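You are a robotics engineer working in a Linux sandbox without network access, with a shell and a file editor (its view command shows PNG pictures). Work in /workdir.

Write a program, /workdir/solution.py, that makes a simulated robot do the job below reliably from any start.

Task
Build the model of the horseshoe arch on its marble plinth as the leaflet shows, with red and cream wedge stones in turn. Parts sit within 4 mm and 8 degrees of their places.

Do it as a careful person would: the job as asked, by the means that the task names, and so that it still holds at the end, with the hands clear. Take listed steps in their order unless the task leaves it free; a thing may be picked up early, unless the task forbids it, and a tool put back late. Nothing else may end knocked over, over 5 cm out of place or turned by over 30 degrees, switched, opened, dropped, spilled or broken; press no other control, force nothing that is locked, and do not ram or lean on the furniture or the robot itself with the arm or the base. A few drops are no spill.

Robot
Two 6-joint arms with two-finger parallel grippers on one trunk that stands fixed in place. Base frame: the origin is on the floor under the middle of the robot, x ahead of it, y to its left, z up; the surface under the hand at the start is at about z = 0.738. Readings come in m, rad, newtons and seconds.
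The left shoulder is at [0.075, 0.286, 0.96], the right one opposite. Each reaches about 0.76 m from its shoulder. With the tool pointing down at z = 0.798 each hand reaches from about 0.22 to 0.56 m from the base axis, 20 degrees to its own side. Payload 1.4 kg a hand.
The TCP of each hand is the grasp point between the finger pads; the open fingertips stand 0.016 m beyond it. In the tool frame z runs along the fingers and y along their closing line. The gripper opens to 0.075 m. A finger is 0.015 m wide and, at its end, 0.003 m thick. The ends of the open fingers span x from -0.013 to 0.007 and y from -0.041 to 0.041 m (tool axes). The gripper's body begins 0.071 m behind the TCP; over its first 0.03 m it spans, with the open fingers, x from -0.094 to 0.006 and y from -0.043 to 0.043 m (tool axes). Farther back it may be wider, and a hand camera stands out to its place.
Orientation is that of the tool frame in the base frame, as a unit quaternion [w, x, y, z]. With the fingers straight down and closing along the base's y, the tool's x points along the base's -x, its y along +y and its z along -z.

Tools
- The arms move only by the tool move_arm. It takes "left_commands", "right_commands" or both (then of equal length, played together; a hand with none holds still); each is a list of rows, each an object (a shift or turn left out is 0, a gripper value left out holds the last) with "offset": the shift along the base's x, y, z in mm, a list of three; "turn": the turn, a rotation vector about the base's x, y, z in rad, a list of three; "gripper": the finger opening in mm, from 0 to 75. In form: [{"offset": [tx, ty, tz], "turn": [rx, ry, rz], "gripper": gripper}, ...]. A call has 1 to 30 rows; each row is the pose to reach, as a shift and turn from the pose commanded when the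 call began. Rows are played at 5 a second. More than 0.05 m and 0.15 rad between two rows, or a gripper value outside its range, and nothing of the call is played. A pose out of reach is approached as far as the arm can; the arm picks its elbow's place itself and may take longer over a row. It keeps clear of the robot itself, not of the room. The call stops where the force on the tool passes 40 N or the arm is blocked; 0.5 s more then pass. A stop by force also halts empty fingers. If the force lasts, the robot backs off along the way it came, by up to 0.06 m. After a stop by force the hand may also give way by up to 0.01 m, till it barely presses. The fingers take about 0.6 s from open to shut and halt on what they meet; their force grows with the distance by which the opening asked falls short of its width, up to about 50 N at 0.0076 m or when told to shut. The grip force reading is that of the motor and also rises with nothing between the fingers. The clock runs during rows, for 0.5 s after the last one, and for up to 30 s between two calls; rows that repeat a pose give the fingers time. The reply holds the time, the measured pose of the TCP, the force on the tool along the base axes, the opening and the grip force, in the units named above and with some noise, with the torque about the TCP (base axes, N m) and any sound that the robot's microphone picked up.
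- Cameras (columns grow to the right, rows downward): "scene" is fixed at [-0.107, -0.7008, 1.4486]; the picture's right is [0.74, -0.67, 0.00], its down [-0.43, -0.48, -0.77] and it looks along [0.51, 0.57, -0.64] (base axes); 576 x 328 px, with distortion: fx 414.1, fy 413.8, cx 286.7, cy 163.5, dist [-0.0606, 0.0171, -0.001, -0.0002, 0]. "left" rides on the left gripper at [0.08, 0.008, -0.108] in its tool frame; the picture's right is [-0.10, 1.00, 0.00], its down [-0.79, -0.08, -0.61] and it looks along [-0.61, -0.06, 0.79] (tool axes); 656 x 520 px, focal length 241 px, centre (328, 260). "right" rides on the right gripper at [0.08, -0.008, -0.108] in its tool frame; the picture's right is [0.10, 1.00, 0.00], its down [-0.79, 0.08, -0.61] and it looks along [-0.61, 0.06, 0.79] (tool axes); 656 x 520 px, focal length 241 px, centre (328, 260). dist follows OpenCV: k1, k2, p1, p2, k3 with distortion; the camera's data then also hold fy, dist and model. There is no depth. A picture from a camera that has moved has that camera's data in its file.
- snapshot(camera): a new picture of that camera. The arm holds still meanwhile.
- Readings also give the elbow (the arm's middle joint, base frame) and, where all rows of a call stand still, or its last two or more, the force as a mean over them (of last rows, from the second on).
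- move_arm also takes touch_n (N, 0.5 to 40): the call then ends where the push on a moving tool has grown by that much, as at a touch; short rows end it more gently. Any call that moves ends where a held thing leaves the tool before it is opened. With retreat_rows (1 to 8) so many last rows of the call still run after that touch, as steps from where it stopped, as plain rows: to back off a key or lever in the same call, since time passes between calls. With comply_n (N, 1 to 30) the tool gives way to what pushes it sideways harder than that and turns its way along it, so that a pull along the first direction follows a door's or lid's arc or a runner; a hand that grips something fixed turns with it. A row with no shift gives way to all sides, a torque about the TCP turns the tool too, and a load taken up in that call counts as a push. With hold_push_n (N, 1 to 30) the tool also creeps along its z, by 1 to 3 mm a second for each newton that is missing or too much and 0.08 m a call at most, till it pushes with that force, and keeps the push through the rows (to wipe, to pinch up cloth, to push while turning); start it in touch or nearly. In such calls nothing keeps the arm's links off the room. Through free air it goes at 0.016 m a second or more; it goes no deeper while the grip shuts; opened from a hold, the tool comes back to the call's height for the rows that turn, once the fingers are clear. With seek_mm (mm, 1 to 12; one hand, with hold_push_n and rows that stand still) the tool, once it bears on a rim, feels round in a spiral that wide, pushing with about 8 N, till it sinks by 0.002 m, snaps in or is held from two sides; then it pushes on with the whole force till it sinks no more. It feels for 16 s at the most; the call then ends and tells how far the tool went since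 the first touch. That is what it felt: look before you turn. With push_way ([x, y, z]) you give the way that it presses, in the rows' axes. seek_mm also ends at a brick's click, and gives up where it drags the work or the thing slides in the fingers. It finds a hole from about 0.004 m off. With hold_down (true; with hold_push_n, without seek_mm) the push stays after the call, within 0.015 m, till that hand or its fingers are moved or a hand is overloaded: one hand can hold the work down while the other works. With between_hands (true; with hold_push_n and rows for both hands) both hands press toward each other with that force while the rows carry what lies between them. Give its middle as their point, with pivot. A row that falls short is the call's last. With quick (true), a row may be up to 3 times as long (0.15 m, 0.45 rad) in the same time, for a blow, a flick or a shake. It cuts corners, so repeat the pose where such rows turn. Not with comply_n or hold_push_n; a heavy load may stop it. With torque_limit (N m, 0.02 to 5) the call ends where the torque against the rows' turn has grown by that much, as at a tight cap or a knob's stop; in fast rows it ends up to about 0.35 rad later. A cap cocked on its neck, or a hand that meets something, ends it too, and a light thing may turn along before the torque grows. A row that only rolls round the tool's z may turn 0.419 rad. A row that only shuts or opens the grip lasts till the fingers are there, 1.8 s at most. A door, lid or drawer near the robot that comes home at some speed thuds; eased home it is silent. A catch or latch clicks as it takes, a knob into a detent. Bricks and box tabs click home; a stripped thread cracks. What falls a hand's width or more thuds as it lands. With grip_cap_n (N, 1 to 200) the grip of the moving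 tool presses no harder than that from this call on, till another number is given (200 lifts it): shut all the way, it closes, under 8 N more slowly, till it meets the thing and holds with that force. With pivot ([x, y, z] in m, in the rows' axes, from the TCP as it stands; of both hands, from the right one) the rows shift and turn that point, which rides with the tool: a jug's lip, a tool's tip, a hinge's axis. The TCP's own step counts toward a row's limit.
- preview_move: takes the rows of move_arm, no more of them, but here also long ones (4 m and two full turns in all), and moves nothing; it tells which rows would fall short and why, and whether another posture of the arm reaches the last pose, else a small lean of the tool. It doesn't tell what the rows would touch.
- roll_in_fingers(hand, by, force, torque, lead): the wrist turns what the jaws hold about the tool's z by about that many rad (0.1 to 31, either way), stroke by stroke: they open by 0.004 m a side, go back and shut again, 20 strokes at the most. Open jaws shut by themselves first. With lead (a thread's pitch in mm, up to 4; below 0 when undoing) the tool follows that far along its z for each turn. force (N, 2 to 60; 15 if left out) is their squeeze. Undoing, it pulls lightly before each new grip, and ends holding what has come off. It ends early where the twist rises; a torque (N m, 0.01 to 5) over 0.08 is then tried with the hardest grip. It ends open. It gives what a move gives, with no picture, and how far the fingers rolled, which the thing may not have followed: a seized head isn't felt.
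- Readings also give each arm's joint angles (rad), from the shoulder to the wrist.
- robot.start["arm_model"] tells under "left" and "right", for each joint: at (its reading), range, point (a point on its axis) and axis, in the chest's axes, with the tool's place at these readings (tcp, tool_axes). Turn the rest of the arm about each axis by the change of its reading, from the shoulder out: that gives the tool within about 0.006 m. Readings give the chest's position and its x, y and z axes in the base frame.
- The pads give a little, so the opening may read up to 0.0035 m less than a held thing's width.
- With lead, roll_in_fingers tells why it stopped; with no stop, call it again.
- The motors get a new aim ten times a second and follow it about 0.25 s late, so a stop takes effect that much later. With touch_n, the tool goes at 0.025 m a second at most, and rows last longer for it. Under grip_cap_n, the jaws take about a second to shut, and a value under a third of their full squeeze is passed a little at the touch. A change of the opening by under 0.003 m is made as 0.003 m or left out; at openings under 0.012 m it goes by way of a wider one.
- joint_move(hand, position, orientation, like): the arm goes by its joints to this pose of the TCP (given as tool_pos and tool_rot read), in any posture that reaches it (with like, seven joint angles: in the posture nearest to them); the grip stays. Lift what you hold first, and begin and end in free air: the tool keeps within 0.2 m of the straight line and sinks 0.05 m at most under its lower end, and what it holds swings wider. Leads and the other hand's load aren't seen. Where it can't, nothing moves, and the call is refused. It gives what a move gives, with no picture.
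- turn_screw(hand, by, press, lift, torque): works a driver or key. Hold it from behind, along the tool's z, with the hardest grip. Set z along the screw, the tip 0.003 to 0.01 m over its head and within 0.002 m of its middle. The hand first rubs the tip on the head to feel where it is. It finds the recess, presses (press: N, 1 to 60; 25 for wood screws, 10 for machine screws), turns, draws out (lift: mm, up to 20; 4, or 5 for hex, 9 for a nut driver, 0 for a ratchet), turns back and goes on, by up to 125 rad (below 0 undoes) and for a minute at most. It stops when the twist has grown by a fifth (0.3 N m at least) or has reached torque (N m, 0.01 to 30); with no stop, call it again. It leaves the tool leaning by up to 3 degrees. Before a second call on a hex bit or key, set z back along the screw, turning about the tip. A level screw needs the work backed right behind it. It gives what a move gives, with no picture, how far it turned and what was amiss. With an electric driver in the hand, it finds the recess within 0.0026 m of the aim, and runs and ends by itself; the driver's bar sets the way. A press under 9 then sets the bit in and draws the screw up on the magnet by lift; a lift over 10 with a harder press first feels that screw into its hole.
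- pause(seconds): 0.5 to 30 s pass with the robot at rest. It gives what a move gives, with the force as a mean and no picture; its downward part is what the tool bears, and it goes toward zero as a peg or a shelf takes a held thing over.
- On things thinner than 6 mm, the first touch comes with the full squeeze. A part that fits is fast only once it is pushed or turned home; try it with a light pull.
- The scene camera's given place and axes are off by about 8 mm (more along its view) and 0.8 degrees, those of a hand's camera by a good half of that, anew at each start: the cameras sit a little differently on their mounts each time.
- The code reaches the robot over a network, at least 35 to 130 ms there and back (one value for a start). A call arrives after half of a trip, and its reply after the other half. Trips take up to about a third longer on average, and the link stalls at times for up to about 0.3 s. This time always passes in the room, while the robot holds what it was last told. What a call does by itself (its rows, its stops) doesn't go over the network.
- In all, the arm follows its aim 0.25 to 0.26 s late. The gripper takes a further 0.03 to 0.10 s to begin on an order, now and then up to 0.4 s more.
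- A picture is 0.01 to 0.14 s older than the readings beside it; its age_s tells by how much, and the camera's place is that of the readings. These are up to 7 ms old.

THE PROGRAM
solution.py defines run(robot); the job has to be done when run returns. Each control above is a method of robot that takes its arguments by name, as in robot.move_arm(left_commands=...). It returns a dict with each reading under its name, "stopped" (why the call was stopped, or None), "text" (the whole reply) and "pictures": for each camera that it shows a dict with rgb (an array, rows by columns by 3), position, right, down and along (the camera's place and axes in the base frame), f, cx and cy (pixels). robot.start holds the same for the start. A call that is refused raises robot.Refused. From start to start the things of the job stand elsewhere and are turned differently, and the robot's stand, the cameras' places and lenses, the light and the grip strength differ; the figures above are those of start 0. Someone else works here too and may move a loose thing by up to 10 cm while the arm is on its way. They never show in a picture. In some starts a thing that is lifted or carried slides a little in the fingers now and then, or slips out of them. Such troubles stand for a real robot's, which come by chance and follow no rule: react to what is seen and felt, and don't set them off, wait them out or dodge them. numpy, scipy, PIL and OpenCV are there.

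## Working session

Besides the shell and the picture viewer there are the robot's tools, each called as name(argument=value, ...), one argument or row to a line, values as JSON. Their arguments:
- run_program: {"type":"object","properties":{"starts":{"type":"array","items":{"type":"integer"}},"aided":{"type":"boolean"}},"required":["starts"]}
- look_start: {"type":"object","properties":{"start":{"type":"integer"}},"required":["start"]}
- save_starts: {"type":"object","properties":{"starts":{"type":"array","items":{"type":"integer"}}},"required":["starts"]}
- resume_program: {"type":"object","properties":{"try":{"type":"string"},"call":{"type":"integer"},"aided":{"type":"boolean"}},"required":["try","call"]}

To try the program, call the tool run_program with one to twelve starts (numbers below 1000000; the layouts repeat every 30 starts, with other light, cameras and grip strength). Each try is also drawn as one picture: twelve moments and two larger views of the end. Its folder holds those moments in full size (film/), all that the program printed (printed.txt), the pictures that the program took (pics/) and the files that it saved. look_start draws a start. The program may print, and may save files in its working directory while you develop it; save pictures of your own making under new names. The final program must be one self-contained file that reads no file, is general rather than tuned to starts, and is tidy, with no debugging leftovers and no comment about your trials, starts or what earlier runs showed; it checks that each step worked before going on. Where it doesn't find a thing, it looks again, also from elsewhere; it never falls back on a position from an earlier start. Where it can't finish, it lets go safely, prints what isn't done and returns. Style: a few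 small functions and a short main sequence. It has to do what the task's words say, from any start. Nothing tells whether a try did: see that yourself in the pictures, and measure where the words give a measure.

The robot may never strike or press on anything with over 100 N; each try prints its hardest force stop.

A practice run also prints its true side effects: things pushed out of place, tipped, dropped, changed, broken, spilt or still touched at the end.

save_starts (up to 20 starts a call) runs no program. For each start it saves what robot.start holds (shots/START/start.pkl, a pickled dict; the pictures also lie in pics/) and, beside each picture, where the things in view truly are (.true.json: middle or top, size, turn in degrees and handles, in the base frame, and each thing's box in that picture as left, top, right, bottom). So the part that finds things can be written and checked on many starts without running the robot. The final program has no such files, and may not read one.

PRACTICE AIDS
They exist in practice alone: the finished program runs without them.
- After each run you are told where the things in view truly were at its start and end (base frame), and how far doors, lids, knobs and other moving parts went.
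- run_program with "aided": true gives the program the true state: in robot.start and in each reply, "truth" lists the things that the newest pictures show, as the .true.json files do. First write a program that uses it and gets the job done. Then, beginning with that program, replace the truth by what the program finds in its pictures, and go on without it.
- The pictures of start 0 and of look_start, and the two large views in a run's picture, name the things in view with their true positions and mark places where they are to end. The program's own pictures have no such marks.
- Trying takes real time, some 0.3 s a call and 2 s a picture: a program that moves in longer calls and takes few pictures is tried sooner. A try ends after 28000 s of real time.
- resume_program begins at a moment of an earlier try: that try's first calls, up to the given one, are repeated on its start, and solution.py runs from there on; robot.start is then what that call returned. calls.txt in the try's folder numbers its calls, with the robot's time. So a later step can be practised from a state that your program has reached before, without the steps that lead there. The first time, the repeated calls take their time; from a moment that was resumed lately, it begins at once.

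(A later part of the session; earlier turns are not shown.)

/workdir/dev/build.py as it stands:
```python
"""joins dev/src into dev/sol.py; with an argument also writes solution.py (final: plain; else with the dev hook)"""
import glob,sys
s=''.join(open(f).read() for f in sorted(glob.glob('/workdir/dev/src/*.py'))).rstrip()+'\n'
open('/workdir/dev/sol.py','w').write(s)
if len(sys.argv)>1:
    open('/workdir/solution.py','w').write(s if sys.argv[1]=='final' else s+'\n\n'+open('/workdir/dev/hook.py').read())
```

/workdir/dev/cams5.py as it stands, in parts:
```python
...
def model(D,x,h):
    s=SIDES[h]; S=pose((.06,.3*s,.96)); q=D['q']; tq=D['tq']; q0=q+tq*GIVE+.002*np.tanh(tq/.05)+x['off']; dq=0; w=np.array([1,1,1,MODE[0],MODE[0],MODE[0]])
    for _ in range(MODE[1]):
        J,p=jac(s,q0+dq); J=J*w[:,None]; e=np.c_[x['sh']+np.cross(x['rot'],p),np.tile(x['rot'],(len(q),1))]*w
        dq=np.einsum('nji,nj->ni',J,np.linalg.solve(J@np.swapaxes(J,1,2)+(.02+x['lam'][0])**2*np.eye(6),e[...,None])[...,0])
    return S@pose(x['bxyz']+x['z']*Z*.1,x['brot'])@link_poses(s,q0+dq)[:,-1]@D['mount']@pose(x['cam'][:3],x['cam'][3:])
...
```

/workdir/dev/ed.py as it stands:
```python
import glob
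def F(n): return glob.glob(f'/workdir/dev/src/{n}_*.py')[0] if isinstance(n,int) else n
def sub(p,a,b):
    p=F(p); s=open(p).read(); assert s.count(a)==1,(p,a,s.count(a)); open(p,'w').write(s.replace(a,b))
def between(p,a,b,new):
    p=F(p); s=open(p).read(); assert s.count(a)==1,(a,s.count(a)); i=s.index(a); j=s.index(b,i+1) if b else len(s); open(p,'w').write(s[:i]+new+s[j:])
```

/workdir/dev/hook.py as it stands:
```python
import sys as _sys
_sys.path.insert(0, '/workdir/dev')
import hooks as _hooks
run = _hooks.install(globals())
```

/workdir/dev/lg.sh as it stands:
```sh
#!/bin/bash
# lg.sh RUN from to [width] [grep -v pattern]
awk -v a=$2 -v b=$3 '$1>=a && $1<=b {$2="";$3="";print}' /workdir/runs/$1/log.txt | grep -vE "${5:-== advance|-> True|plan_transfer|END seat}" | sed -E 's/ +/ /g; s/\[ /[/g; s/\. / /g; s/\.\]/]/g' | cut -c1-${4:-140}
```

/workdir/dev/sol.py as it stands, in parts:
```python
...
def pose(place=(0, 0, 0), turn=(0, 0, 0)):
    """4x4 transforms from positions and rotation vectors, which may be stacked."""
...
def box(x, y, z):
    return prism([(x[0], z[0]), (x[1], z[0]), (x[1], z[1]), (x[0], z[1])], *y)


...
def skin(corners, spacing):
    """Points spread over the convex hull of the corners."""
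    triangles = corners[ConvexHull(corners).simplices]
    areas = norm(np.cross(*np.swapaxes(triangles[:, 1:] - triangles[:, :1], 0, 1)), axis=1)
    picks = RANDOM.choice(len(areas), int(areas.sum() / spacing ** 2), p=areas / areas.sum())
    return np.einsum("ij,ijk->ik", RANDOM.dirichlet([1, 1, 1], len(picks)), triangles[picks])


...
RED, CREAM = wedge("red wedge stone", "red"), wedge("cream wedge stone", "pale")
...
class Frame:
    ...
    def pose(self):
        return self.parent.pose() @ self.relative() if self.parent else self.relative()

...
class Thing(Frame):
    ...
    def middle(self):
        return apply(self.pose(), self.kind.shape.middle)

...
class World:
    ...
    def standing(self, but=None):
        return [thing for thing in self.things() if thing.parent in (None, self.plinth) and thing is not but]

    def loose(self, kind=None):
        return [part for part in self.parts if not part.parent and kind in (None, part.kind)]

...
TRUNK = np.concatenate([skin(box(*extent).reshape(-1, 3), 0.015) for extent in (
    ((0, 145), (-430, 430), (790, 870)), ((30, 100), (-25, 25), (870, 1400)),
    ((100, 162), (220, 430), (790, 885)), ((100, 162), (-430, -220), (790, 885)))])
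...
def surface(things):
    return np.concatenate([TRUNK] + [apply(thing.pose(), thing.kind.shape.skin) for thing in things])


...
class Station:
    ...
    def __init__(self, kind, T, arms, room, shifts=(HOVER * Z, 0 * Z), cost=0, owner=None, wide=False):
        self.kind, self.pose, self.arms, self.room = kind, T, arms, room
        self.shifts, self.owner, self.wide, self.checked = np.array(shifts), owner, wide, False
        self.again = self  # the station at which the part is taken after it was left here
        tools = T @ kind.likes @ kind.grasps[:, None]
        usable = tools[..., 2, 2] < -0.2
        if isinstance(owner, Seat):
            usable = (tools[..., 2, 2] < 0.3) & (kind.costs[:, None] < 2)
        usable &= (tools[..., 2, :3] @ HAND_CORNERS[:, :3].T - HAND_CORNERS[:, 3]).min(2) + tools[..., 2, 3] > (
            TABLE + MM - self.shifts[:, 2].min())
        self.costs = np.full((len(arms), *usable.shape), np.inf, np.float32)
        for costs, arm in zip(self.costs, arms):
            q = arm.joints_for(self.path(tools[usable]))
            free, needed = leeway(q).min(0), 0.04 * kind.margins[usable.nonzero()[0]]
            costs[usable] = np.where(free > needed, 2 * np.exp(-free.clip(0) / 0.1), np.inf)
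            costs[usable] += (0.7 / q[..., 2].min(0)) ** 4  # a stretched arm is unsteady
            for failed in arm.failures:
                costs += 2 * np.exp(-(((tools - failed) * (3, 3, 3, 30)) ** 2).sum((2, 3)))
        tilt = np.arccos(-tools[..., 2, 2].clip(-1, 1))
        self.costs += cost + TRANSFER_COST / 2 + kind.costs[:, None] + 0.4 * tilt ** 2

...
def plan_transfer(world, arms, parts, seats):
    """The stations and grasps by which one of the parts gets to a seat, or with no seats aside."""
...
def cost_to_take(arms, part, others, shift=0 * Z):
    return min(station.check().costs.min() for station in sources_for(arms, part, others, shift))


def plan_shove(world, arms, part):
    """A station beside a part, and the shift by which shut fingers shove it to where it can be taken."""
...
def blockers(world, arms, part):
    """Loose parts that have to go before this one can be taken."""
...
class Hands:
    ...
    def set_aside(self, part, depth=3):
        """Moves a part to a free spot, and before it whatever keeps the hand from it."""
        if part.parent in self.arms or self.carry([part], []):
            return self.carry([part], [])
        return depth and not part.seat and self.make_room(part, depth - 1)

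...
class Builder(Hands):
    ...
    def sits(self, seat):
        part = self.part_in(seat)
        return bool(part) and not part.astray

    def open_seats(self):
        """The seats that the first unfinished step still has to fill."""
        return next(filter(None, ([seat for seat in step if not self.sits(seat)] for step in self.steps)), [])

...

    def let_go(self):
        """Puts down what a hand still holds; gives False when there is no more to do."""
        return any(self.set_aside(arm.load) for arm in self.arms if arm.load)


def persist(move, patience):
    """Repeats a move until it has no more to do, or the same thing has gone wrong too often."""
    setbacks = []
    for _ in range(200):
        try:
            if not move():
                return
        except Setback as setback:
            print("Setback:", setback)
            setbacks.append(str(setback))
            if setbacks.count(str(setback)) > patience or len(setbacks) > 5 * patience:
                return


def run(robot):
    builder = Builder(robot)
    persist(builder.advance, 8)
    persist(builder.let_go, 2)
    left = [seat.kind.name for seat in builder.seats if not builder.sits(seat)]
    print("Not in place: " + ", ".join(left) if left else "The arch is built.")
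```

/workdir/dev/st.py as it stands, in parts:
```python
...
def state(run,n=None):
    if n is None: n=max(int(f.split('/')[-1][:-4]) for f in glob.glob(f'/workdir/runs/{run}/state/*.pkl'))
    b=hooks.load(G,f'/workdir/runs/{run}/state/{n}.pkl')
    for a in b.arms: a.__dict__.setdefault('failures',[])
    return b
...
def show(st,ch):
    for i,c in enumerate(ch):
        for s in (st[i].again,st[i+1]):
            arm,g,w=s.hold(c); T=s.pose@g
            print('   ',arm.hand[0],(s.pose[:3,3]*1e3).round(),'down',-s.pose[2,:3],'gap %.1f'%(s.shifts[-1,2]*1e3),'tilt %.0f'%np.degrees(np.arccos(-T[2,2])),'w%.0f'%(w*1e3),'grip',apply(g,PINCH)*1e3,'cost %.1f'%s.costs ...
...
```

```bash
cd /workdir/dev; export OMP_NUM_THREADS=1; python - <<'E'
from ed import *
between(50,'TRUNK = ','HAND_BALLS =','''TRUNK = np.concatenate([skin(box(*extent).reshape(-1, 3), 0.008) for extent in (  # beam, post and shoulders
    ((60, 166), (-432, 432), (780, 877)), ((60, 95), (-25, 25), (877, 1300)),
    ((40, 100), (250, 350), (877, 1025)), ((40, 100), (-350, -250), (877, 1025)))])
''')
E
python build.py; cat > t11.py <<'E'
from t10 import *
g=(cKDTree(TRUNK).query(P)[0]-R).min(1)*1e3
print(len(TRUNK),'missed',(bad&(g>2.5)).sum(),'needless',(~bad&(g<=2.5)).sum(),'of',bad.sum(),len(bad),'missed gaps',np.sort(g[bad&(g>2.5)]))
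E
python t11.py; cat > t9.py <<'E'
from st import *
from sol import *
b=state('040_start224',535); w=b.world; loose(w)
seats=b.open_seats()
for p in w.loose(RED):
    t=time.time(); st,ch=plan_transfer(w,b.arms,[p],seats); print(p.middle()*1e3,time.time()-t); show(st,ch)
    if not st:
        print('take',cost_to_take(b.arms,p,surface(w.standing(p))),'blockers',blockers(w,b.arms,p)); s,sh=plan_shove(w,b.arms,p); print('shove',s and (s.pose[:3,3]*1e3,sh*1e3,s.costs.min()))
E
python t9.py; ./lg.sh 040_start224 472 492 170; python t5.py 040 2>&1 | tail -12
```

```text
17670 missed 6 needless 489 of 337 2332 missed gaps [ 3.  5.  5.  7. 10. 16.]
   cream wedge stone [463. 158. 751.] down [ 1.  -0.  -0.2] True
   red wedge stone [636. 114. 751.] down [ 1.  -0.  -0.2] True
   red wedge stone [ 190. -125.  751.] down [ 1.  -0.  -0.2] True
   cream wedge stone [277.  63. 751.] down [ 1.  -0.  -0.2] True
[636.4 114.  750.7] 5.070327997207642
    l [636. 114. 751.] down [ 1.  -0.  -0.2] gap 0.0 tilt 37 w39 grip [-3.  6.  0.] cost 4.1
    l [ 305. -222.  751.] down [ 1.  -0.  -0.2] gap 0.5 tilt 37 w39 grip [-3.  6.  0.] cost 3.9
    r [ 305. -222.  751.] down [ 1.  -0.  -0.2] gap 0.5 tilt 8 w30 grip [0. 0. 4.] cost 1.6
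    r [ 365. -222.  751.] down [ 1.  -0.  -0.2] gap 0.5 tilt 8 w30 grip [0. 0. 4.] cost 1.6
    r [ 365. -222.  751.] down [ 1.  -0.  -0.2] gap 0.5 tilt 50 w30 grip [0. 0. 4.] cost 2.0
    r [406. -44. 962.] down [ 0.6 -0.  -0.8] gap 0.7 tilt 10 w30 grip [0. 0. 4.] cost 2.7
[ 189.6 -125.5  750.7] 6.321703672409058
    r [ 190. -125.  751.] down [ 1.  -0.  -0.2] gap 0.0 tilt 21 w39 grip [-3.  6.  0.] cost 6.3
    r [ 305. -222.  751.] down [ 1.  -0.  -0.2] gap 0.5 tilt 21 w39 grip [-3.  6.  0.] cost 3.7
    r [ 305. -222.  751.] down [ 1.  -0.  -0.2] gap 0.5 tilt 50 w30 grip [0. 0. 4.] cost 2.0
    r [406. -44. 962.] down [ 0.6 -0.  -0.8] gap 0.7 tilt 10 w30 grip [0. 0. 4.] cost 2.7
473 pic160 l off [-1.1 2 1.8] [-0 3 4] w50.9 n18 mar 0.99/0.2 cre 0.83/0.7 tym 1.09/1.0
473 arch s8[-0.2,-0.6,0.5]0m109 s9[-0.5,-0.3,0.5]1m73 s10[-0.6,-0.9,0.6]0m82 s11[-0.7,-0.3,0.,]0m93 s12[0.1,-0.8,-0.2]0m83
473 -> [[St(red [328 2 751]) St(red [365 -222 751]) St(red [467 30 962])] [853 887]]
473 pick St(red [328 2 751]) 853 right tilt 2 grip [0 0 4] w30 cost 1.6 q [50 46 90 41 89 -3]
476 pic161 r off [-2.3 0.1 2.2] [-3 4 1] w43.5 n18 mar 0.66/0.3 red 0.77/1.0 sha 0.64/0.6
479 pic162 r off [-0.9 -0 -1.4] [1 5 0] w43.5 n18 mar 0.65/0.3 red 0.83/1.0 cre 0.81/0.7
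482 pic163 r off [-0.7 0.4 -3.4] [-1 3 -1] w29.5 n18 mar 0.65/0.3 red 0.89/0.7 sha 0.65/0.6 load [0.2 0.2 -0.3 1.4 -0.5 1.1]
482 -> [[St(red [328 4 788]) St(red [365 -222 751]) St(red [467 30 962])] [1681 888]]
482 place St(red [365 -222 751]) 1681 right tilt 2 grip [1.2 0.1 4.6] w30 cost 3.0 q [9 27 125 26 91 70]
485 forget red[283 -49]
485 !! SETBACK the red wedge stone slipped out of the fingers
485 PRINT Setback: the red wedge stone slipped out of the fingers
485 look_at [283 -49 763]
487 pic164 r off [-1.2 1.7 -2.4] [-3 4 8] w43.7 n18 mar 0.72/0.4 spr 0.77/0.2 cap 0.90/0.2
487 look_at [303 -27 751]
491 pic165 l off [-1.6 0.9 1.5] [-0 -2 5] w50.9 n18 mar 0.80/0.5 cre 0.92/0.7 red 0.94/0.6
491 inspect [tympanum[436 -7] red[390 -63] red[483 50] cream[396 -56] cream[477 43]]
491 look_at [436 -7 929] [left right] [244 152 1008]
021_start84 483  red  [377. -72. 796.] -> [369. -62. 743.] local [  2. -95.  13.] t 80
023_start62 398  spri [ 488. -136.  824.] -> [ 487. -139.  791.] local [152. 180.  55.] t 0
023_start62 629  crea [448. -36. 948.] -> [592.  60. 749.] local [-48.  78.  13.] t 80
023_start69 367  red  [ 494. -220.  801.] -> [252. 190. 789.] local [-148. -220.   52.] t 80
023_start86 352  crea [ 407. -160. 1004.] -> [ 442. -155.  761.] local [173. -21.  15.] t 90
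023_start86 817  crea [ 463. -274.  815.] -> [ 454. -301.  759.] local [319. -12.  13.] t 80
024_start93 194  capi [647. 538. 803.] -> [655. 528. 763.] local [-394.  146.   18.] t 62
024_start93 780  red  [540. 398. 760.] -> [541. 401. 758.] local [-285.   16.   13.] t 80
024_start93 808  red  [494. 350. 766.] -> [495. 357. 758.] local [-247.  -36.   13.] t 80
024_start93 1123  red  [489. 355. 768.] -> [486. 352. 758.] local [-244.  -46.   13.] t 80
024_start94 249  capi [ 550. -221.  804.] -> [ 573. -214.  744.] local [213.  69.  12.] t 0
024_start98 97  shaf [ 623. -241.  847.] -> [ 619. -238.  776.] local [154. 163.  35.] t 0
```

```bash
cd /workdir/dev; export OMP_NUM_THREADS=1; python - <<'E'
from ed import *
sub(50,'reshape(-1, 3), 0.008) for extent','reshape(-1, 3), 0.012) for extent')
sub(50,'''            for failed in arm.failures:
                costs += 2 * np.exp(-(((tools - failed) * (3, 3, 3, 30)) ** 2).sum((2, 3)))
''','''            failures = sum(np.exp(-(((tools - failed) * (3, 3, 3, 30)) ** 2).sum((2, 3))) for failed in arm.failures)
            costs += failures * (1 + failures)
''')
between(60,'''    def let_go(self):''',None,'''    def let_go(self):
        """Puts down what a hand still holds; gives False when there is no more to do."""
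        return any(self.set_aside(arm.load) for arm in self.arms if arm.load)

    def undone(self):
        return [seat.kind.name for seat in self.seats if not self.sits(seat)]

    def persist(self, move, patience):
        """Repeats a move until it has no more to do, or has gone wrong too often at one stage of the model."""
        stages = []
        for _ in range(200):
            try:
                if not move():
                    return
            except Setback as setback:
                print("Setback:", setback)
                stages.append(len(self.undone()))
                if stages.count(stages[-1]) > patience:
                    return


def run(robot):
    builder = Builder(robot)
    builder.persist(builder.advance, 12)
    builder.persist(builder.let_go, 3)
    print("Not in place: " + ", ".join(builder.undone()) if builder.undone() else "The arch is built.")
''')
E
python build.py; python t11.py; sed -n 150,200p hooks.py; ./lg.sh 040_start228 22 42 150 | head; ./lg.sh 040_start223 530 550 150; ./lg.sh 040_start230 0 600 200 | grep "arch s8" | tail -3
```

```text
7852 missed 10 needless 451 of 337 2332 missed gaps [ 3.  3.  3.  3.  4.  5.  6.  7. 10. 17.]
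                if arm.load is not D['part']:
                    k=short(arm.load.kind); D['part']=arm.load; D['rows']=int(rng.integers(3,35)) if rng.random()<cfg['drop'].get(k,0) and k not in D['done'] else None
                rows=kw.get(arm.hand+'_commands')
                if D['rows'] is None or not rows: return
                if len(rows)<=D['rows']: D['rows']-=len(rows); return
                i=D['rows']; D['rows']=None; rows=(rows+[rows[-1]]*2)[:i+2]
                kw[arm.hand+'_commands']=rows[:i]+[dict(r,gripper=arm.width*1e3+8) for r in rows[i:]]+[rows[-1]]*2
                if arm.load.kind not in G['STONES']: D['done'].add(short(arm.load.kind))
                log('DEV DROP'); return True
            S.robot.dropper=dropper
        said=[]; G['print']=lambda *a:(said.append(' '.join(map(str,a))),log('PRINT',*a))
        try: real(S.robot)
        except KeyboardInterrupt: said.append('stopped by dev')
        except Exception: log(traceback.format_exc()); said.append(traceback.format_exc()[-500:])
        for i,s in enumerate(S.b.seats):
            p=S.b.part_in(s)
            if p: log('END seat',i,short(p.kind),(G['apply'](p.relative(),p.kind.shape.middle)-G['apply'](s.local,p.kind.shape.middle))*1e3,np.degrees(p.kind.offset(p.relative(),s.local)[1]).round(1))
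        print(f"{len(said)-1} setbacks; calls {S.robot.n} pics {S.robot.pics} cpu {time.process_time():.0f} MB {__import__('resource').getrusage(0).ru_maxrss>>10} real {time.time()-S.t0:.0f};",said[-1] if said else '')
    return run
23 forget cream[430 317]
23 pic10 l off [-0.4 2.4 2.4] [8 -8 8] w74.9 n18 mar 0.70/0.8 tym 0.93/0.9 red 0.80/1.0
23 look_at [436 300 782]
25 pic11 l off [-1.1 -0.1 0.2] [-6 5 -0] w74.9 n18 mar 0.78/1.0 tym 0.83/1.0 cre 0.85/1.0
25 draw_plinth_near
25 plan_stand [left right]
25 fetch_shut_in
25 inspect []
25 arch
25 -> [[St(foot [559 -292 738]) St(foot [447 -84 760])] [484]]
530 pic184 r off [2.1 -3.9 5.8] [8 -10 -5] w29.4 n18 red 0.73/0.6 cre 0.78/0.7 load [0.6 -0.1 -0.2 -1 5.3 -2.8]
530 -> False
532 pic185 r off [1.6 -0.2 -0.7] [0 -5 3] w29.4 n18 red 0.84/0.6 cre 0.87/0.7 load [0.6 -0.1 -0.3 -1.1 3.2 -3.1]
534 pic186 r off [0.7 -0.8 -0.3] [1 1 2] w29.4 n18 red 0.75/0.6 cre 0.85/0.7 load [0.6 -0.1 -0.3 -1.6 1.8 -3.6]
534 advance_to right [1 0 1] [-41 -474 880] 0.0013
536 pic187 r off [-0.4 -0 1.5] [4 5 2] w29.4 n18 cre 0.89/0.7 red 0.76/0.4 load [-3.2 -0.8 -18.4 -4 2.5 -4.1]
536 !! SETBACK the red wedge stone slid in the fingers
538 PRINT Setback: the red wedge stone slid in the fingers
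538 inspect [tympanum[508 -66] red[500 -139] red[512 6] cream[501 -129] cream[512 -2] red[510 -19]]
538 look_at [507 -58 935] [left] [258 -45 1008]
541 pic188 l off [-0.3 0.5 -0.7] [-5 0 -1] w43.5 n18 mar 0.99/0.2 red 0.94/0.7 tym 1.08/0.9
541 arch s8[-0.9,-0.4,0.5]0m114 s9[-1.1,-1.,,0.7]1m82 s10[-0.7,-0.2,0.5]0m82 s11[-1.8,-0.7,0.1]0m87 s12[-0.4,-0.,,0.,]1m93 s14[-0.7,-0.3,-0.3]0m94
541 -> [[St(red [190 -500 994]) St(red [502 -114 962])] [1681]]
541 place St(red [502 -114 962]) 1681 right tilt 70 grip [-7.5 -0.7 29.9] w29 cost 5.2 q [3 28 83 48 24 -66]
544 pic189 r off [1.2 -1.5 -0.2] [-3 9 -8] w29.4 n18 red 0.90/0.8 cre 0.69/0.8 load [0.2 -0.1 -0.1 -1.1 0.6 -5.7]
544 !! SETBACK the red wedge stone slid in the fingers
544 PRINT Setback: the red wedge stone slid in the fingers
544 -> [[St(red [501 -133 1005]) St(red [503 -114 962])] [1681]]
544 place St(red [503 -114 962]) 1681 right tilt 70 grip [-4.1 -0.1 11.6] w29 cost 7.2 q [4 28 87 41 24 -63]
546 pic190 r off [0.7 -1.1 -1 ] [-0 -1 -3] w29.4 n18 red 0.89/0.8 cre 0.79/0.7 load [0.3 -0.1 -0.2 -0.3 1.6 -6 ]
548 pic191 r off [0.5 0.2 -0.7] [0 -1 2] w29.4 n18 red 0.69/0.6 cre 0.85/0.7 load [0.3 -0.1 -0.2 -0.7 1.6 -6.1]
548 advance_to right [0 0 1] [-40 -474 880] 0.0013
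550 pic192 r off [-0 -0.5 0 ] [3 4 2] w29.4 n18 red 0.65/0.4 cre 0.86/0.7 load [0.3 -0.1 -0.2 -0.8 -2.4 -6.1]
576 arch s8[0.7,-1.4,0.7]0m107 s9[0.4,-1.9,0.9]0m81 s10[-1.5,-1.2,0.9]0m85 s11[0.5,-2.,,0.4]1m68 s12[-0.,-1.1,0.2]0m93 s13[0.3,-2.1,0.1]2m86 s14[0.4,-1.3,-0.8]2m93 s15[0.6,-1.5,-0.6]1m93 s16[-0.2,-1.8
578 arch s8[0.7,-1.4,0.7]0m108 s9[0.4,-2.,,0.9]0m83 s10[-1.5,-1.3,0.8]0m87 s11[0.5,-2.,,0.4]1m78 s12[-0.1,-1.1,0.1]0m92 s13[0.2,-2.2,-0.,]2m83 s14[0.3,-1.4,-0.8]2m92 s15[0.5,-1.6,-0.6]1m94 s16[-0.3,-1
584 arch s8[0.7,-1.3,0.5]0m108 s9[0.9,-1.5,0.6]0m87 s10[-1.6,-1.2,0.6]1m67 s11[0.2,-1.5,-0.3]0m93 s12[0.1,-1.,-0.1]0m79 s13[0.2,-1.4,-0.6]1m93 s14[0.2,-1.1,-0.4]1m80 s15[0.8,-1.2,-0.4]1m86 s16[-0.2,-1
```

```bash
cd /workdir/dev; python build.py x; rm -rf ../runs/01[1-9]_*/ov ../runs/02*_*/ov
```

```text
(no output)
```

run_program(
  starts=[224,232,233,234,235,236,237,238,239,240,241,242],
  aided=true,
)

```text
start 224: the program ran to its end; ended at 1715 s after 746 calls; force stops 0; side effects: none; picture: runs/042_start224/film.png
truly, at the start (base frame, m): marble plinth middle [0.429, -0.009, 0.823], turned -130.0 degrees; column foot middle [0.587, 0.328, 0.751], turned -80.0 degrees; column shaft middle [0.52, 0.235, 0.778], turned -42.0 degrees; column capital middle [0.587, 0.023, 0.755], turned -142.0 degrees; springer block middle [0.69, 0.373, 0.761], turned -39.0 degrees; column foot middle [0.493, -0.109, 0.751], turned 109.0 degrees; column shaft middle [0.357, 0.048, 0.778], turned 73.0 degrees; column capital middle [0.233, -0.269, 0.755], turned 77.0 degrees; springer block middle [0.319, -0.337, 0.761], turned 117.0 degrees; tympanum panel middle [0.679, 0.212, 0.787], turned -20.0 degrees; red wedge stone middle [0.415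, 0.233, 0.756], turned -106.0 degrees; cream wedge stone middle [0.216, 0.0, 0.756], turned -124.0 degrees; red wedge stone middle [0.63, 0.11, 0.756], turned -127.0 degrees; cream wedge stone middle [0.27, -0.118, 0.756], turned -111.0 degrees; red wedge stone middle [0.321, 0.0, 0.756], turned -126.0 degrees; cream wedge stone middle [0.456, 0.155, 0.756], turned -132.0 degrees
truly, at the end (base frame, m): marble plinth middle [0.428, -0.04, 0.823], turned -131.0 degrees; column foot middle [0.475, 0.015, 0.773], turned -123.0 degrees; column shaft middle [0.475, 0.015, 0.816], turned -65.0 degrees; column capital middle [0.475, 0.015, 0.863], turned -161.0 degrees; springer block middle [0.473, 0.011, 0.893], turned 48.0 degrees; column foot middle [0.379, -0.094, 0.773], turned 126.0 degrees; column shaft middle [0.379, -0.094, 0.816], turned 63.0 degrees; column capital middle [0.38, -0.094, 0.863], turned -57.0 degrees; springer block middle [0.383, -0.091, 0.893], turned -132.0 degrees; tympanum panel middle [0.428, -0.039, 0.928], turned 49.0 degrees; red wedge stone middle [0.476, 0.015, 0.924], turned -132.0 degrees; cream wedge stone middle [0.445, -0.02, 0.98], turned 48.0 degrees; red wedge stone middle [0.46, -0.004, 0.967], turned -131.0 degrees; cream wedge stone middle [0.386, -0.088, 0.948], turned -132.0 degrees; red wedge stone middle [0.38, -0.095, 0.924], turned -132.0 degrees; cream wedge stone middle [0.411, -0.058, 0.98], turned -132.0 degrees
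5 setbacks; calls 746 pics 259 cpu 350 MB 348 real 2260; The arch is built.

start 232: the program ran to its end; ended at 360 s after 133 calls; force stops 0; side effects: none; picture: runs/042_start232/film.png
truly, at the start (base frame, m): marble plinth middle [0.626, 0.004, 0.83], turned -86.0 degrees; column foot middle [0.755, 0.135, 0.758], turned -124.0 degrees; column shaft middle [0.625, 0.485, 0.785], turned -159.0 degrees; column capital middle [0.777, 0.429, 0.762], turned 61.0 degrees; springer block middle [0.618, 0.359, 0.768], turned 2.0 degrees; column foot middle [0.753, 0.003, 0.758], turned -14.0 degrees; column shaft middle [0.816, -0.258, 0.785], turned -137.0 degrees; column capital middle [0.624, -0.358, 0.762], turned 91.0 degrees; springer block middle [0.739, -0.371, 0.768], turned 2.0 degrees; tympanum panel middle [0.514, 0.312, 0.794], turned -116.0 degrees; red wedge stone middle [0.485, 0.1, 0.763], turned -83.0 degrees; cream wedge stone middle [0.617, -0.221, 0.763], turned -85.0 degrees; red wedge stone middle [0.678, 0.273, 0.763], turned -58.0 degrees; cream wedge stone middle [0.672, -0.184, 0.763], turned -93.0 degrees; red wedge stone middle [0.508, -0.092, 0.763], turned -117.0 degrees; cream wedge stone middle [0.639, 0.196, 0.763], turned -98.0 degrees
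truly, at the end (base frame, m): marble plinth middle [0.583, 0.003, 0.83], turned -89.0 degrees; column foot middle [0.755, 0.135, 0.758], turned -124.0 degrees; column shaft middle [0.625, 0.485, 0.785], turned -159.0 degrees; column capital middle [0.777, 0.429, 0.762], turned 61.0 degrees; springer block middle [0.618, 0.359, 0.768], turned 2.0 degrees; column foot middle [0.753, 0.003, 0.758], turned -14.0 degrees; column shaft middle [0.816, -0.258, 0.785], turned -137.0 degrees; column capital middle [0.624, -0.358, 0.762], turned 91.0 degrees; springer block middle [0.739, -0.371, 0.768], turned 2.0 degrees; tympanum panel middle [0.514, 0.312, 0.794], turned -116.0 degrees; red wedge stone middle [0.485, 0.1, 0.763], turned -83.0 degrees; cream wedge stone middle [0.617, -0.221, 0.763], turned -85.0 degrees; red wedge stone middle [0.678, 0.273, 0.763], turned -58.0 degrees; cream wedge stone middle [0.672, -0.184, 0.763], turned -93.0 degrees; red wedge stone middle [0.546, -0.252, 0.763], turned -179.0 degrees; cream wedge stone middle [0.639, 0.196, 0.763], turned -98.0 degrees
0 setbacks; calls 133 pics 47 cpu 115 MB 488 real 550; Not in place: column foot, column foot, column shaft, column shaft, column capital, column capital, springer block, springer block, tympanum panel, red wedge stone, red wedge stone, cream wedge stone, cream wedge stone, red wedge stone, red wedge stone, cream wedge stone, cream wedge stone, red wedge stone

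start 233: the program ran to its end; ended at 1174 s after 535 calls; force stops 0; side effects: none; picture: runs/042_start233/film.png
truly, at the start (base frame, m): marble plinth middle [0.458, 0.052, 0.825], turned -90.0 degrees; column foot middle [0.35, 0.177, 0.753], turned -170.0 degrees; column shaft middle [0.548, 0.119, 0.78], turned 108.0 degrees; column capital middle [0.232, 0.393, 0.757], turned 74.0 degrees; springer block middle [0.54, 0.412, 0.763], turned 134.0 degrees; column foot middle [0.489, -0.138, 0.753], turned -86.0 degrees; column shaft middle [0.482, -0.31, 0.78], turned 77.0 degrees; column capital middle [0.329, -0.091, 0.757], turned -59.0 degrees; springer block middle [0.546, -0.325, 0.763], turned -57.0 degrees; tympanum panel middle [0.379, 0.36, 0.789], turned -170.0 degrees; red wedge stone middle [0.289, 0.272, 0.758], turned -93.0 degrees; cream wedge stone middle [0.392, -0.169, 0.758], turned -69.0 degrees; red wedge stone middle [0.49, 0.242, 0.758], turned -54.0 degrees; cream wedge stone middle [0.291, -0.25, 0.758], turned -75.0 degrees; red wedge stone middle [0.295, 0.011, 0.758], turned -85.0 degrees; cream wedge stone middle [0.358, 0.261, 0.758], turned -127.0 degrees
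truly, at the end (base frame, m): marble plinth middle [0.458, 0.052, 0.825], turned -90.0 degrees; column foot middle [0.459, 0.124, 0.775], turned -8.0 degrees; column shaft middle [0.458, 0.124, 0.818], turned 112.0 degrees; column capital middle [0.458, -0.02, 0.865], turned 86.0 degrees; springer block middle [0.458, 0.12, 0.895], turned 89.0 degrees; column foot middle [0.457, -0.021, 0.775], turned 145.0 degrees; column shaft middle [0.458, -0.02, 0.818], turned 114.0 degrees; column capital middle [0.458, 0.124, 0.865], turned -30.0 degrees; springer block middle [0.457, -0.016, 0.895], turned -90.0 degrees; tympanum panel middle [0.457, 0.051, 0.93], turned 90.0 degrees; red wedge stone middle [0.458, 0.125, 0.926], turned -90.0 degrees; cream wedge stone middle [0.456, 0.025, 0.982], turned 89.0 degrees; red wedge stone middle [0.456, 0.003, 0.969], turned 89.0 degrees; cream wedge stone middle [0.457, 0.077, 0.982], turned 90.0 degrees; red wedge stone middle [0.456, -0.023, 0.926], turned -91.0 degrees; cream wedge stone middle [0.457, -0.013, 0.949], turned 89.0 degrees
1 setbacks; calls 535 pics 188 cpu 197 MB 273 real 1573; The arch is built.

start 234: the program ran to its end; ended at 1230 s after 575 calls; force stops 0; side effects: none; picture: runs/042_start234/film.png
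truly, at the start (base frame, m): marble plinth middle [0.483, -0.076, 0.821], turned -84.0 degrees; column foot middle [0.373, 0.273, 0.749], turned -141.0 degrees; column shaft middle [0.443, 0.221, 0.776], turned 25.0 degrees; column capital middle [0.572, 0.123, 0.753], turned 116.0 degrees; springer block middle [0.361, 0.363, 0.759], turned 26.0 degrees; column foot middle [0.434, -0.449, 0.749], turned -145.0 degrees; column shaft middle [0.511, -0.253, 0.776], turned 77.0 degrees; column capital middle [0.624, -0.403, 0.753], turned -141.0 degrees; springer block middle [0.423, -0.534, 0.759], turned -116.0 degrees; tympanum panel middle [0.264, 0.313, 0.785], turned 84.0 degrees; red wedge stone middle [0.414, 0.111, 0.754], turned -112.0 degrees; cream wedge stone middle [0.375, -0.226, 0.754], turned -58.0 degrees; red wedge stone middle [0.474, 0.148, 0.754], turned -70.0 degrees; cream wedge stone middle [0.411, -0.362, 0.754], turned -122.0 degrees; red wedge stone middle [0.381, -0.065, 0.754], turned -87.0 degrees; cream wedge stone middle [0.294, 0.049, 0.754], turned -113.0 degrees
truly, at the end (base frame, m): marble plinth middle [0.464, -0.082, 0.821], turned -92.0 degrees; column foot middle [0.466, -0.01, 0.771], turned 169.0 degrees; column shaft middle [0.465, -0.01, 0.814], turned 1.0 degrees; column capital middle [0.466, -0.011, 0.861], turned 105.0 degrees; springer block middle [0.465, -0.014, 0.891], turned 89.0 degrees; column foot middle [0.461, -0.154, 0.771], turned -71.0 degrees; column shaft middle [0.461, -0.154, 0.814], turned 91.0 degrees; column capital middle [0.461, -0.155, 0.861], turned -103.0 degrees; springer block middle [0.461, -0.15, 0.891], turned -92.0 degrees; tympanum panel middle [0.463, -0.082, 0.926], turned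 88.0 degrees; red wedge stone middle [0.461, -0.13, 0.965], turned 88.0 degrees; cream wedge stone middle [0.464, -0.057, 0.978], turned 88.0 degrees; red wedge stone middle [0.467, -0.009, 0.922], turned -93.0 degrees; cream wedge stone middle [0.461, -0.146, 0.946], turned -92.0 degrees; red wedge stone middle [0.463, -0.082, 0.982], turned 88.0 degrees; cream wedge stone middle [0.465, -0.018, 0.946], turned -93.0 degrees
0 setbacks; calls 575 pics 198 cpu 179 MB 285 real 1604; The arch is built.

start 235: the program ran to its end; ended at 1368 s after 634 calls; force stops 0; side effects: none; picture: runs/042_start235/film.png
truly, at the start (base frame, m): marble plinth middle [0.488, 0.065, 0.811], turned -92.0 degrees; column foot middle [0.544, 0.559, 0.739], turned 123.0 degrees; column shaft middle [0.403, 0.186, 0.766], turned 7.0 degrees; column capital middle [0.368, 0.25, 0.743], turned -1.0 degrees; springer block middle [0.59, 0.224, 0.749], turned -152.0 degrees; column foot middle [0.549, -0.331, 0.739], turned 179.0 degrees; column shaft middle [0.348, -0.26, 0.766], turned -156.0 degrees; column capital middle [0.457, -0.201, 0.743], turned 86.0 degrees; springer block middle [0.584, -0.065, 0.749], turned -167.0 degrees; tympanum panel middle [0.535, 0.411, 0.775], turned 159.0 degrees; red wedge stone middle [0.436, 0.331, 0.744], turned -90.0 degrees; cream wedge stone middle [0.477, -0.121, 0.744], turned -69.0 degrees; red wedge stone middle [0.6, 0.297, 0.744], turned -85.0 degrees; cream wedge stone middle [0.389, -0.097, 0.744], turned -70.0 degrees; red wedge stone middle [0.393, 0.038, 0.744], turned -82.0 degrees; cream wedge stone middle [0.459, 0.237, 0.744], turned -103.0 degrees
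truly, at the end (base frame, m): marble plinth middle [0.488, 0.065, 0.811], turned -92.0 degrees; column foot middle [0.491, 0.137, 0.761], turned 74.0 degrees; column shaft middle [0.491, 0.138, 0.804], turned 0.0 degrees; column capital middle [0.49, 0.137, 0.851], turned -51.0 degrees; springer block middle [0.49, 0.133, 0.881], turned 87.0 degrees; column foot middle [0.486, -0.006, 0.761], turned 78.0 degrees; column shaft middle [0.484, -0.007, 0.804], turned 158.0 degrees; column capital middle [0.485, -0.007, 0.851], turned 99.0 degrees; springer block middle [0.485, -0.003, 0.881], turned -92.0 degrees; tympanum panel middle [0.487, 0.066, 0.916], turned 88.0 degrees; red wedge stone middle [0.49, 0.14, 0.912], turned -92.0 degrees; cream wedge stone middle [0.485, 0.001, 0.935], turned -92.0 degrees; red wedge stone middle [0.487, 0.066, 0.972], turned 88.0 degrees; cream wedge stone middle [0.488, 0.092, 0.968], turned -92.0 degrees; red wedge stone middle [0.488, 0.114, 0.955], turned 88.0 degrees; cream wedge stone middle [0.485, 0.04, 0.968], turned 88.0 degrees
1 setbacks; calls 634 pics 229 cpu 242 MB 275 real 1892; The arch is built.

start 236: the program ran to its end; ended at 1077 s after 494 calls; force stops 0; side effects: none; picture: runs/042_start236/film.png
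truly, at the start (base frame, m): marble plinth middle [0.46, 0.018, 0.82], turned -89.0 degrees; column foot middle [0.278, 0.117, 0.748], turned -109.0 degrees; column shaft middle [0.596, 0.4, 0.775], turned -144.0 degrees; column capital middle [0.429, 0.295, 0.752], turned 176.0 degrees; springer block middle [0.555, 0.179, 0.758], turned 167.0 degrees; column foot middle [0.573, -0.323, 0.748], turned 58.0 degrees; column shaft middle [0.343, -0.107, 0.775], turned -104.0 degrees; column capital middle [0.346, -0.274, 0.752], turned 86.0 degrees; springer block middle [0.437, -0.426, 0.758], turned -13.0 degrees; tympanum panel middle [0.634, 0.285, 0.784], turned 109.0 degrees; red wedge stone middle [0.276, 0.195, 0.753], turned -71.0 degrees; cream wedge stone middle [0.406, -0.161, 0.753], turned -86.0 degrees; red wedge stone middle [0.494, 0.288, 0.753], turned -88.0 degrees; cream wedge stone middle [0.421, -0.319, 0.753], turned -69.0 degrees; red wedge stone middle [0.287, -0.049, 0.753], turned -106.0 degrees; cream wedge stone middle [0.344, 0.234, 0.753], turned -72.0 degrees
truly, at the end (base frame, m): marble plinth middle [0.46, 0.018, 0.82], turned -89.0 degrees; column foot middle [0.459, 0.091, 0.77], turned 82.0 degrees; column shaft middle [0.459, 0.09, 0.813], turned 170.0 degrees; column capital middle [0.459, 0.091, 0.86], turned 152.0 degrees; springer block middle [0.459, 0.086, 0.89], turned 90.0 degrees; column foot middle [0.461, -0.054, 0.77], turned 93.0 degrees; column shaft middle [0.46, -0.054, 0.813], turned -115.0 degrees; column capital middle [0.46, -0.054, 0.86], turned 39.0 degrees; springer block middle [0.46, -0.05, 0.89], turned -90.0 degrees; tympanum panel middle [0.459, 0.018, 0.925], turned 90.0 degrees; red wedge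 stone middle [0.459, 0.018, 0.982], turned 90.0 degrees; cream wedge stone middle [0.459, 0.043, 0.977], turned 90.0 degrees; red wedge stone middle [0.459, 0.091, 0.921], turned -90.0 degrees; cream wedge stone middle [0.459, -0.046, 0.945], turned -90.0 degrees; red wedge stone middle [0.459, -0.056, 0.921], turned -89.0 degrees; cream wedge stone middle [0.459, 0.082, 0.945], turned -90.0 degrees
0 setbacks; calls 494 pics 174 cpu 159 MB 274 real 1415; The arch is built.

start 237: the program ran to its end; ended at 1279 s after 604 calls; force stops 0; side effects: none; picture: runs/042_start237/film.png
truly, at the start (base frame, m): marble plinth middle [0.484, 0.027, 0.817], turned -93.0 degrees; column foot middle [0.582, -0.036, 0.745], turned -77.0 degrees; column shaft middle [0.533, 0.433, 0.772], turned 172.0 degrees; column capital middle [0.62, 0.453, 0.749], turned 0.0 degrees; springer block middle [0.447, 0.267, 0.755], turned -177.0 degrees; column foot middle [0.368, -0.295, 0.745], turned -136.0 degrees; column shaft middle [0.646, 0.06, 0.772], turned -174.0 degrees; column capital middle [0.603, -0.292, 0.749], turned -139.0 degrees; springer block middle [0.408, -0.396, 0.755], turned 99.0 degrees; tympanum panel middle [0.424, 0.418, 0.781], turned -121.0 degrees; red wedge stone middle [0.369, 0.23, 0.75], turned -86.0 degrees; cream wedge stone middle [0.437, -0.155, 0.75], turned -96.0 degrees; red wedge stone middle [0.652, 0.277, 0.75], turned -79.0 degrees; cream wedge stone middle [0.449, -0.245, 0.75], turned -99.0 degrees; red wedge stone middle [0.353, -0.042, 0.75], turned -82.0 degrees; cream wedge stone middle [0.523, 0.212, 0.75], turned -92.0 degrees
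truly, at the end (base frame, m): marble plinth middle [0.484, 0.027, 0.817], turned -93.0 degrees; column foot middle [0.487, 0.099, 0.767], turned -66.0 degrees; column shaft middle [0.487, 0.099, 0.81], turned 139.0 degrees; column capital middle [0.487, 0.099, 0.857], turned -50.0 degrees; springer block middle [0.487, 0.095, 0.887], turned 86.0 degrees; column foot middle [0.48, -0.045, 0.767], turned -89.0 degrees; column shaft middle [0.48, -0.045, 0.81], turned -178.0 degrees; column capital middle [0.48, -0.045, 0.857], turned -116.0 degrees; springer block middle [0.48, -0.041, 0.887], turned -93.0 degrees; tympanum panel middle [0.483, 0.027, 0.922], turned 87.0 degrees; red wedge stone middle [0.486, 0.1, 0.918], turned -93.0 degrees; cream wedge stone middle [0.479, -0.038, 0.941], turned -93.0 degrees; red wedge stone middle [0.485, 0.074, 0.961], turned -93.0 degrees; cream wedge stone middle [0.483, 0.052, 0.974], turned 87.0 degrees; red wedge stone middle [0.479, -0.047, 0.918], turned -93.0 degrees; cream wedge stone middle [0.485, 0.091, 0.942], turned -93.0 degrees
1 setbacks; calls 604 pics 217 cpu 216 MB 313 real 1832; The arch is built.

start 238: the program ran to its end; ended at 1174 s after 551 calls; force stops 0; side effects: none; picture: runs/042_start238/film.png
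truly, at the start (base frame, m): marble plinth middle [0.483, -0.019, 0.823], turned -97.0 degrees; column foot middle [0.736, 0.287, 0.751], turned 162.0 degrees; column shaft middle [0.63, 0.017, 0.778], turned 77.0 degrees; column capital middle [0.559, 0.182, 0.755], turned 122.0 degrees; springer block middle [0.362, 0.263, 0.761], turned -29.0 degrees; column foot middle [0.612, -0.047, 0.751], turned 66.0 degrees; column shaft middle [0.497, -0.265, 0.778], turned -17.0 degrees; column capital middle [0.761, -0.378, 0.755], turned -22.0 degrees; springer block middle [0.63, -0.281, 0.761], turned -93.0 degrees; tympanum panel middle [0.483, 0.375, 0.787], turned -104.0 degrees; red wedge stone middle [0.335, 0.193, 0.755], turned -94.0 degrees; cream wedge stone middle [0.421, -0.192, 0.755], turned -102.0 degrees; red wedge stone middle [0.551, 0.273, 0.755], turned -64.0 degrees; cream wedge stone middle [0.473, -0.345, 0.755], turned -67.0 degrees; red wedge stone middle [0.384, -0.04, 0.755], turned -80.0 degrees; cream wedge stone middle [0.341, 0.125, 0.755], turned -60.0 degrees
truly, at the end (base frame, m): marble plinth middle [0.483, -0.019, 0.823], turned -97.0 degrees; column foot middle [0.491, 0.053, 0.773], turned 161.0 degrees; column shaft middle [0.491, 0.053, 0.816], turned 96.0 degrees; column capital middle [0.491, 0.053, 0.863], turned 90.0 degrees; springer block middle [0.491, 0.048, 0.893], turned 83.0 degrees; column foot middle [0.473, -0.091, 0.773], turned 46.0 degrees; column shaft middle [0.473, -0.091, 0.816], turned 6.0 degrees; column capital middle [0.474, -0.091, 0.863], turned 6.0 degrees; springer block middle [0.474, -0.087, 0.893], turned -97.0 degrees; tympanum panel middle [0.482, -0.02, 0.927], turned 83.0 degrees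; red wedge stone middle [0.491, 0.054, 0.923], turned -97.0 degrees; cream wedge stone middle [0.474, -0.083, 0.947], turned -97.0 degrees; red wedge stone middle [0.476, -0.067, 0.967], turned 83.0 degrees; cream wedge stone middle [0.489, 0.044, 0.947], turned 83.0 degrees; red wedge stone middle [0.482, -0.02, 0.984], turned 83.0 degrees; cream wedge stone middle [0.479, -0.045, 0.98], turned 83.0 degrees
0 setbacks; calls 551 pics 195 cpu 186 MB 273 real 1545; The arch is built.

start 239: the program ran to its end; ended at 1278 s after 587 calls; force stops 0; side effects: none; picture: runs/042_start239/film.png
truly, at the start (base frame, m): marble plinth middle [0.483, 0.071, 0.827], turned -85.0 degrees; column foot middle [0.627, 0.095, 0.755], turned 114.0 degrees; column shaft middle [0.301, 0.334, 0.782], turned 150.0 degrees; column capital middle [0.486, 0.439, 0.759], turned -114.0 degrees; springer block middle [0.559, 0.491, 0.765], turned 36.0 degrees; column foot middle [0.606, -0.004, 0.755], turned 72.0 degrees; column shaft middle [0.512, -0.201, 0.782], turned 81.0 degrees; column capital middle [0.401, -0.242, 0.759], turned -109.0 degrees; springer block middle [0.741, -0.235, 0.765], turned -57.0 degrees; tympanum panel middle [0.414, 0.341, 0.791], turned 10.0 degrees; red wedge stone middle [0.341, 0.258, 0.76], turned -75.0 degrees; cream wedge stone middle [0.417, -0.129, 0.76], turned -101.0 degrees; red wedge stone middle [0.509, 0.264, 0.76], turned -122.0 degrees; cream wedge stone middle [0.48, -0.29, 0.76], turned -89.0 degrees; red wedge stone middle [0.33, -0.003, 0.76], turned -92.0 degrees; cream wedge stone middle [0.334, 0.169, 0.76], turned -106.0 degrees
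truly, at the end (base frame, m): marble plinth middle [0.483, 0.071, 0.827], turned -85.0 degrees; column foot middle [0.476, 0.143, 0.777], turned 134.0 degrees; column shaft middle [0.476, 0.143, 0.82], turned -154.0 degrees; column capital middle [0.476, 0.143, 0.867], turned -149.0 degrees; springer block middle [0.489, 0.003, 0.897], turned -85.0 degrees; column foot middle [0.488, -0.001, 0.777], turned 63.0 degrees; column shaft middle [0.488, -0.001, 0.82], turned 102.0 degrees; column capital middle [0.488, -0.001, 0.867], turned -119.0 degrees; springer block middle [0.477, 0.139, 0.897], turned 95.0 degrees; tympanum panel middle [0.483, 0.071, 0.932], turned -85.0 degrees; red wedge stone middle [0.477, 0.146, 0.928], turned -85.0 degrees; cream wedge stone middle [0.485, 0.044, 0.983], turned 94.0 degrees; red wedge stone middle [0.483, 0.07, 0.988], turned 94.0 degrees; cream wedge stone middle [0.481, 0.097, 0.984], turned 95.0 degrees; red wedge stone middle [0.49, -0.004, 0.928], turned -86.0 degrees; cream wedge stone middle [0.488, 0.006, 0.951], turned 94.0 degrees
2 setbacks; calls 587 pics 210 cpu 218 MB 277 real 1757; The arch is built.

start 240: the program ran to its end; ended at 1094 s after 521 calls; force stops 0; side effects: none; picture: runs/042_start240/film.png
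truly, at the start (base frame, m): marble plinth middle [0.475, -0.041, 0.818], turned 88.0 degrees; column foot middle [0.228, 0.153, 0.746], turned -4.0 degrees; column shaft middle [0.297, -0.111, 0.773], turned -164.0 degrees; column capital middle [0.319, 0.173, 0.75], turned 177.0 degrees; springer block middle [0.588, 0.163, 0.756], turned 98.0 degrees; column foot middle [0.558, -0.441, 0.746], turned -87.0 degrees; column shaft middle [0.418, -0.517, 0.773], turned -31.0 degrees; column capital middle [0.407, -0.227, 0.75], turned -112.0 degrees; springer block middle [0.375, -0.37, 0.756], turned -90.0 degrees; tympanum panel middle [0.506, 0.279, 0.783], turned 20.0 degrees; red wedge stone middle [0.243, 0.079, 0.751], turned -70.0 degrees; cream wedge stone middle [0.338, -0.203, 0.751], turned -78.0 degrees; red wedge stone middle [0.481, 0.166, 0.751], turned -64.0 degrees; cream wedge stone middle [0.337, -0.277, 0.751], turned -79.0 degrees; red wedge stone middle [0.361, -0.052, 0.751], turned -58.0 degrees; cream wedge stone middle [0.387, 0.066, 0.751], turned -92.0 degrees
truly, at the end (base frame, m): marble plinth middle [0.475, -0.041, 0.818], turned 88.0 degrees; column foot middle [0.477, 0.031, 0.768], turned 148.0 degrees; column shaft middle [0.473, -0.113, 0.811], turned 117.0 degrees; column capital middle [0.477, 0.031, 0.858], turned -123.0 degrees; springer block middle [0.476, 0.027, 0.888], turned 88.0 degrees; column foot middle [0.473, -0.113, 0.768], turned 163.0 degrees; column shaft middle [0.477, 0.031, 0.811], turned 38.0 degrees; column capital middle [0.473, -0.113, 0.858], turned -98.0 degrees; springer block middle [0.472, -0.109, 0.888], turned -91.0 degrees; tympanum panel middle [0.474, -0.041, 0.923], turned -92.0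 degrees; red wedge stone middle [0.473, -0.041, 0.98], turned -92.0 degrees; cream wedge stone middle [0.474, -0.015, 0.975], turned 88.0 degrees; red wedge stone middle [0.477, 0.033, 0.919], turned -92.0 degrees; cream wedge stone middle [0.472, -0.105, 0.943], turned -92.0 degrees; red wedge stone middle [0.472, -0.089, 0.962], turned -92.0 degrees; cream wedge stone middle [0.473, -0.067, 0.975], turned 88.0 degrees
1 setbacks; calls 521 pics 185 cpu 172 MB 271 real 1548; The arch is built.

start 241: the program ran to its end; ended at 1174 s after 539 calls; force stops 0; side effects: none; picture: runs/042_start241/film.png
truly, at the start (base frame, m): marble plinth middle [0.447, -0.021, 0.825], turned -95.0 degrees; column foot middle [0.582, 0.044, 0.753], turned -99.0 degrees; column shaft middle [0.546, 0.324, 0.78], turned 74.0 degrees; column capital middle [0.48, 0.362, 0.757], turned -179.0 degrees; springer block middle [0.611, 0.193, 0.763], turned 98.0 degrees; column foot middle [0.51, -0.407, 0.753], turned 81.0 degrees; column shaft middle [0.37, -0.371, 0.78], turned -121.0 degrees; column capital middle [0.514, -0.343, 0.757], turned 96.0 degrees; springer block middle [0.372, -0.453, 0.763], turned -112.0 degrees; tympanum panel middle [0.325, 0.33, 0.789], turned 11.0 degrees; red wedge stone middle [0.313, 0.151, 0.758], turned -74.0 degrees; cream wedge stone middle [0.44, -0.251, 0.758], turned -57.0 degrees; red wedge stone middle [0.55, 0.225, 0.758], turned -90.0 degrees; cream wedge stone middle [0.311, -0.282, 0.758], turned -117.0 degrees; red wedge stone middle [0.341, -0.132, 0.758], turned -100.0 degrees; cream wedge stone middle [0.384, 0.208, 0.758], turned -118.0 degrees
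truly, at the end (base frame, m): marble plinth middle [0.478, 0.053, 0.825], turned -95.0 degrees; column foot middle [0.484, 0.126, 0.775], turned -91.0 degrees; column shaft middle [0.484, 0.125, 0.818], turned 51.0 degrees; column capital middle [0.484, 0.125, 0.865], turned -178.0 degrees; springer block middle [0.484, 0.121, 0.895], turned 85.0 degrees; column foot middle [0.471, -0.018, 0.775], turned 116.0 degrees; column shaft middle [0.472, -0.019, 0.818], turned -129.0 degrees; column capital middle [0.471, -0.019, 0.865], turned 146.0 degrees; springer block middle [0.473, -0.015, 0.895], turned -95.0 degrees; tympanum panel middle [0.479, 0.054, 0.93], turned 85.0 degrees; red wedge stone middle [0.474, 0.006, 0.969], turned 85.0 degrees; cream wedge stone middle [0.477, 0.028, 0.982], turned 85.0 degrees; red wedge stone middle [0.485, 0.128, 0.926], turned -95.0 degrees; cream wedge stone middle [0.473, -0.01, 0.949], turned -94.0 degrees; red wedge stone middle [0.472, -0.02, 0.926], turned -94.0 degrees; cream wedge stone middle [0.484, 0.119, 0.95], turned -95.0 degrees
0 setbacks; calls 539 pics 190 cpu 176 MB 302 real 1544; The arch is built.

start 242: the program ran to its end; ended at 1401 s after 630 calls; force stops 0; side effects: none; picture: runs/042_start242/film.png
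truly, at the start (base frame, m): marble plinth middle [0.524, 0.047, 0.821], turned -125.0 degrees; column foot middle [0.528, 0.404, 0.749], turned 124.0 degrees; column shaft middle [0.435, 0.453, 0.776], turned -6.0 degrees; column capital middle [0.703, 0.401, 0.753], turned -175.0 degrees; springer block middle [0.488, 0.231, 0.759], turned -147.0 degrees; column foot middle [0.387, -0.338, 0.749], turned 179.0 degrees; column shaft middle [0.622, -0.165, 0.776], turned 109.0 degrees; column capital middle [0.636, -0.226, 0.753], turned 171.0 degrees; springer block middle [0.487, -0.139, 0.759], turned 59.0 degrees; tympanum panel middle [0.432, 0.538, 0.785], turned -159.0 degrees; red wedge stone middle [0.359, 0.217, 0.753], turned -110.0 degrees; cream wedge stone middle [0.396, -0.14, 0.753], turned -82.0 degrees; red wedge stone middle [0.629, 0.322, 0.753], turned -123.0 degrees; cream wedge stone middle [0.426, -0.248, 0.753], turned -110.0 degrees; red wedge stone middle [0.336, 0.019, 0.753], turned -74.0 degrees; cream wedge stone middle [0.455, 0.315, 0.753], turned -107.0 degrees
truly, at the end (base frame, m): marble plinth middle [0.489, 0.064, 0.821], turned -142.0 degrees; column foot middle [0.546, 0.108, 0.771], turned -49.0 degrees; column shaft middle [0.431, 0.021, 0.814], turned -67.0 degrees; column capital middle [0.546, 0.109, 0.861], turned 161.0 degrees; springer block middle [0.435, 0.023, 0.891], turned -142.0 degrees; column foot middle [0.432, 0.021, 0.771], turned 77.0 degrees; column shaft middle [0.546, 0.108, 0.814], turned 116.0 degrees; column capital middle [0.432, 0.02, 0.861], turned -151.0 degrees; springer block middle [0.542, 0.106, 0.891], turned 37.0 degrees; tympanum panel middle [0.488, 0.065, 0.925], turned -142.0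 degrees; red wedge stone middle [0.546, 0.111, 0.921], turned -142.0 degrees; cream wedge stone middle [0.509, 0.081, 0.978], turned 38.0 degrees; red wedge stone middle [0.451, 0.036, 0.965], turned -143.0 degrees; cream wedge stone middle [0.437, 0.026, 0.945], turned -143.0 degrees; red wedge stone middle [0.488, 0.065, 0.982], turned 37.0 degrees; cream wedge stone middle [0.539, 0.105, 0.945], turned -142.0 degrees
0 setbacks; calls 630 pics 215 cpu 216 MB 271 real 1807; The arch is built.
```

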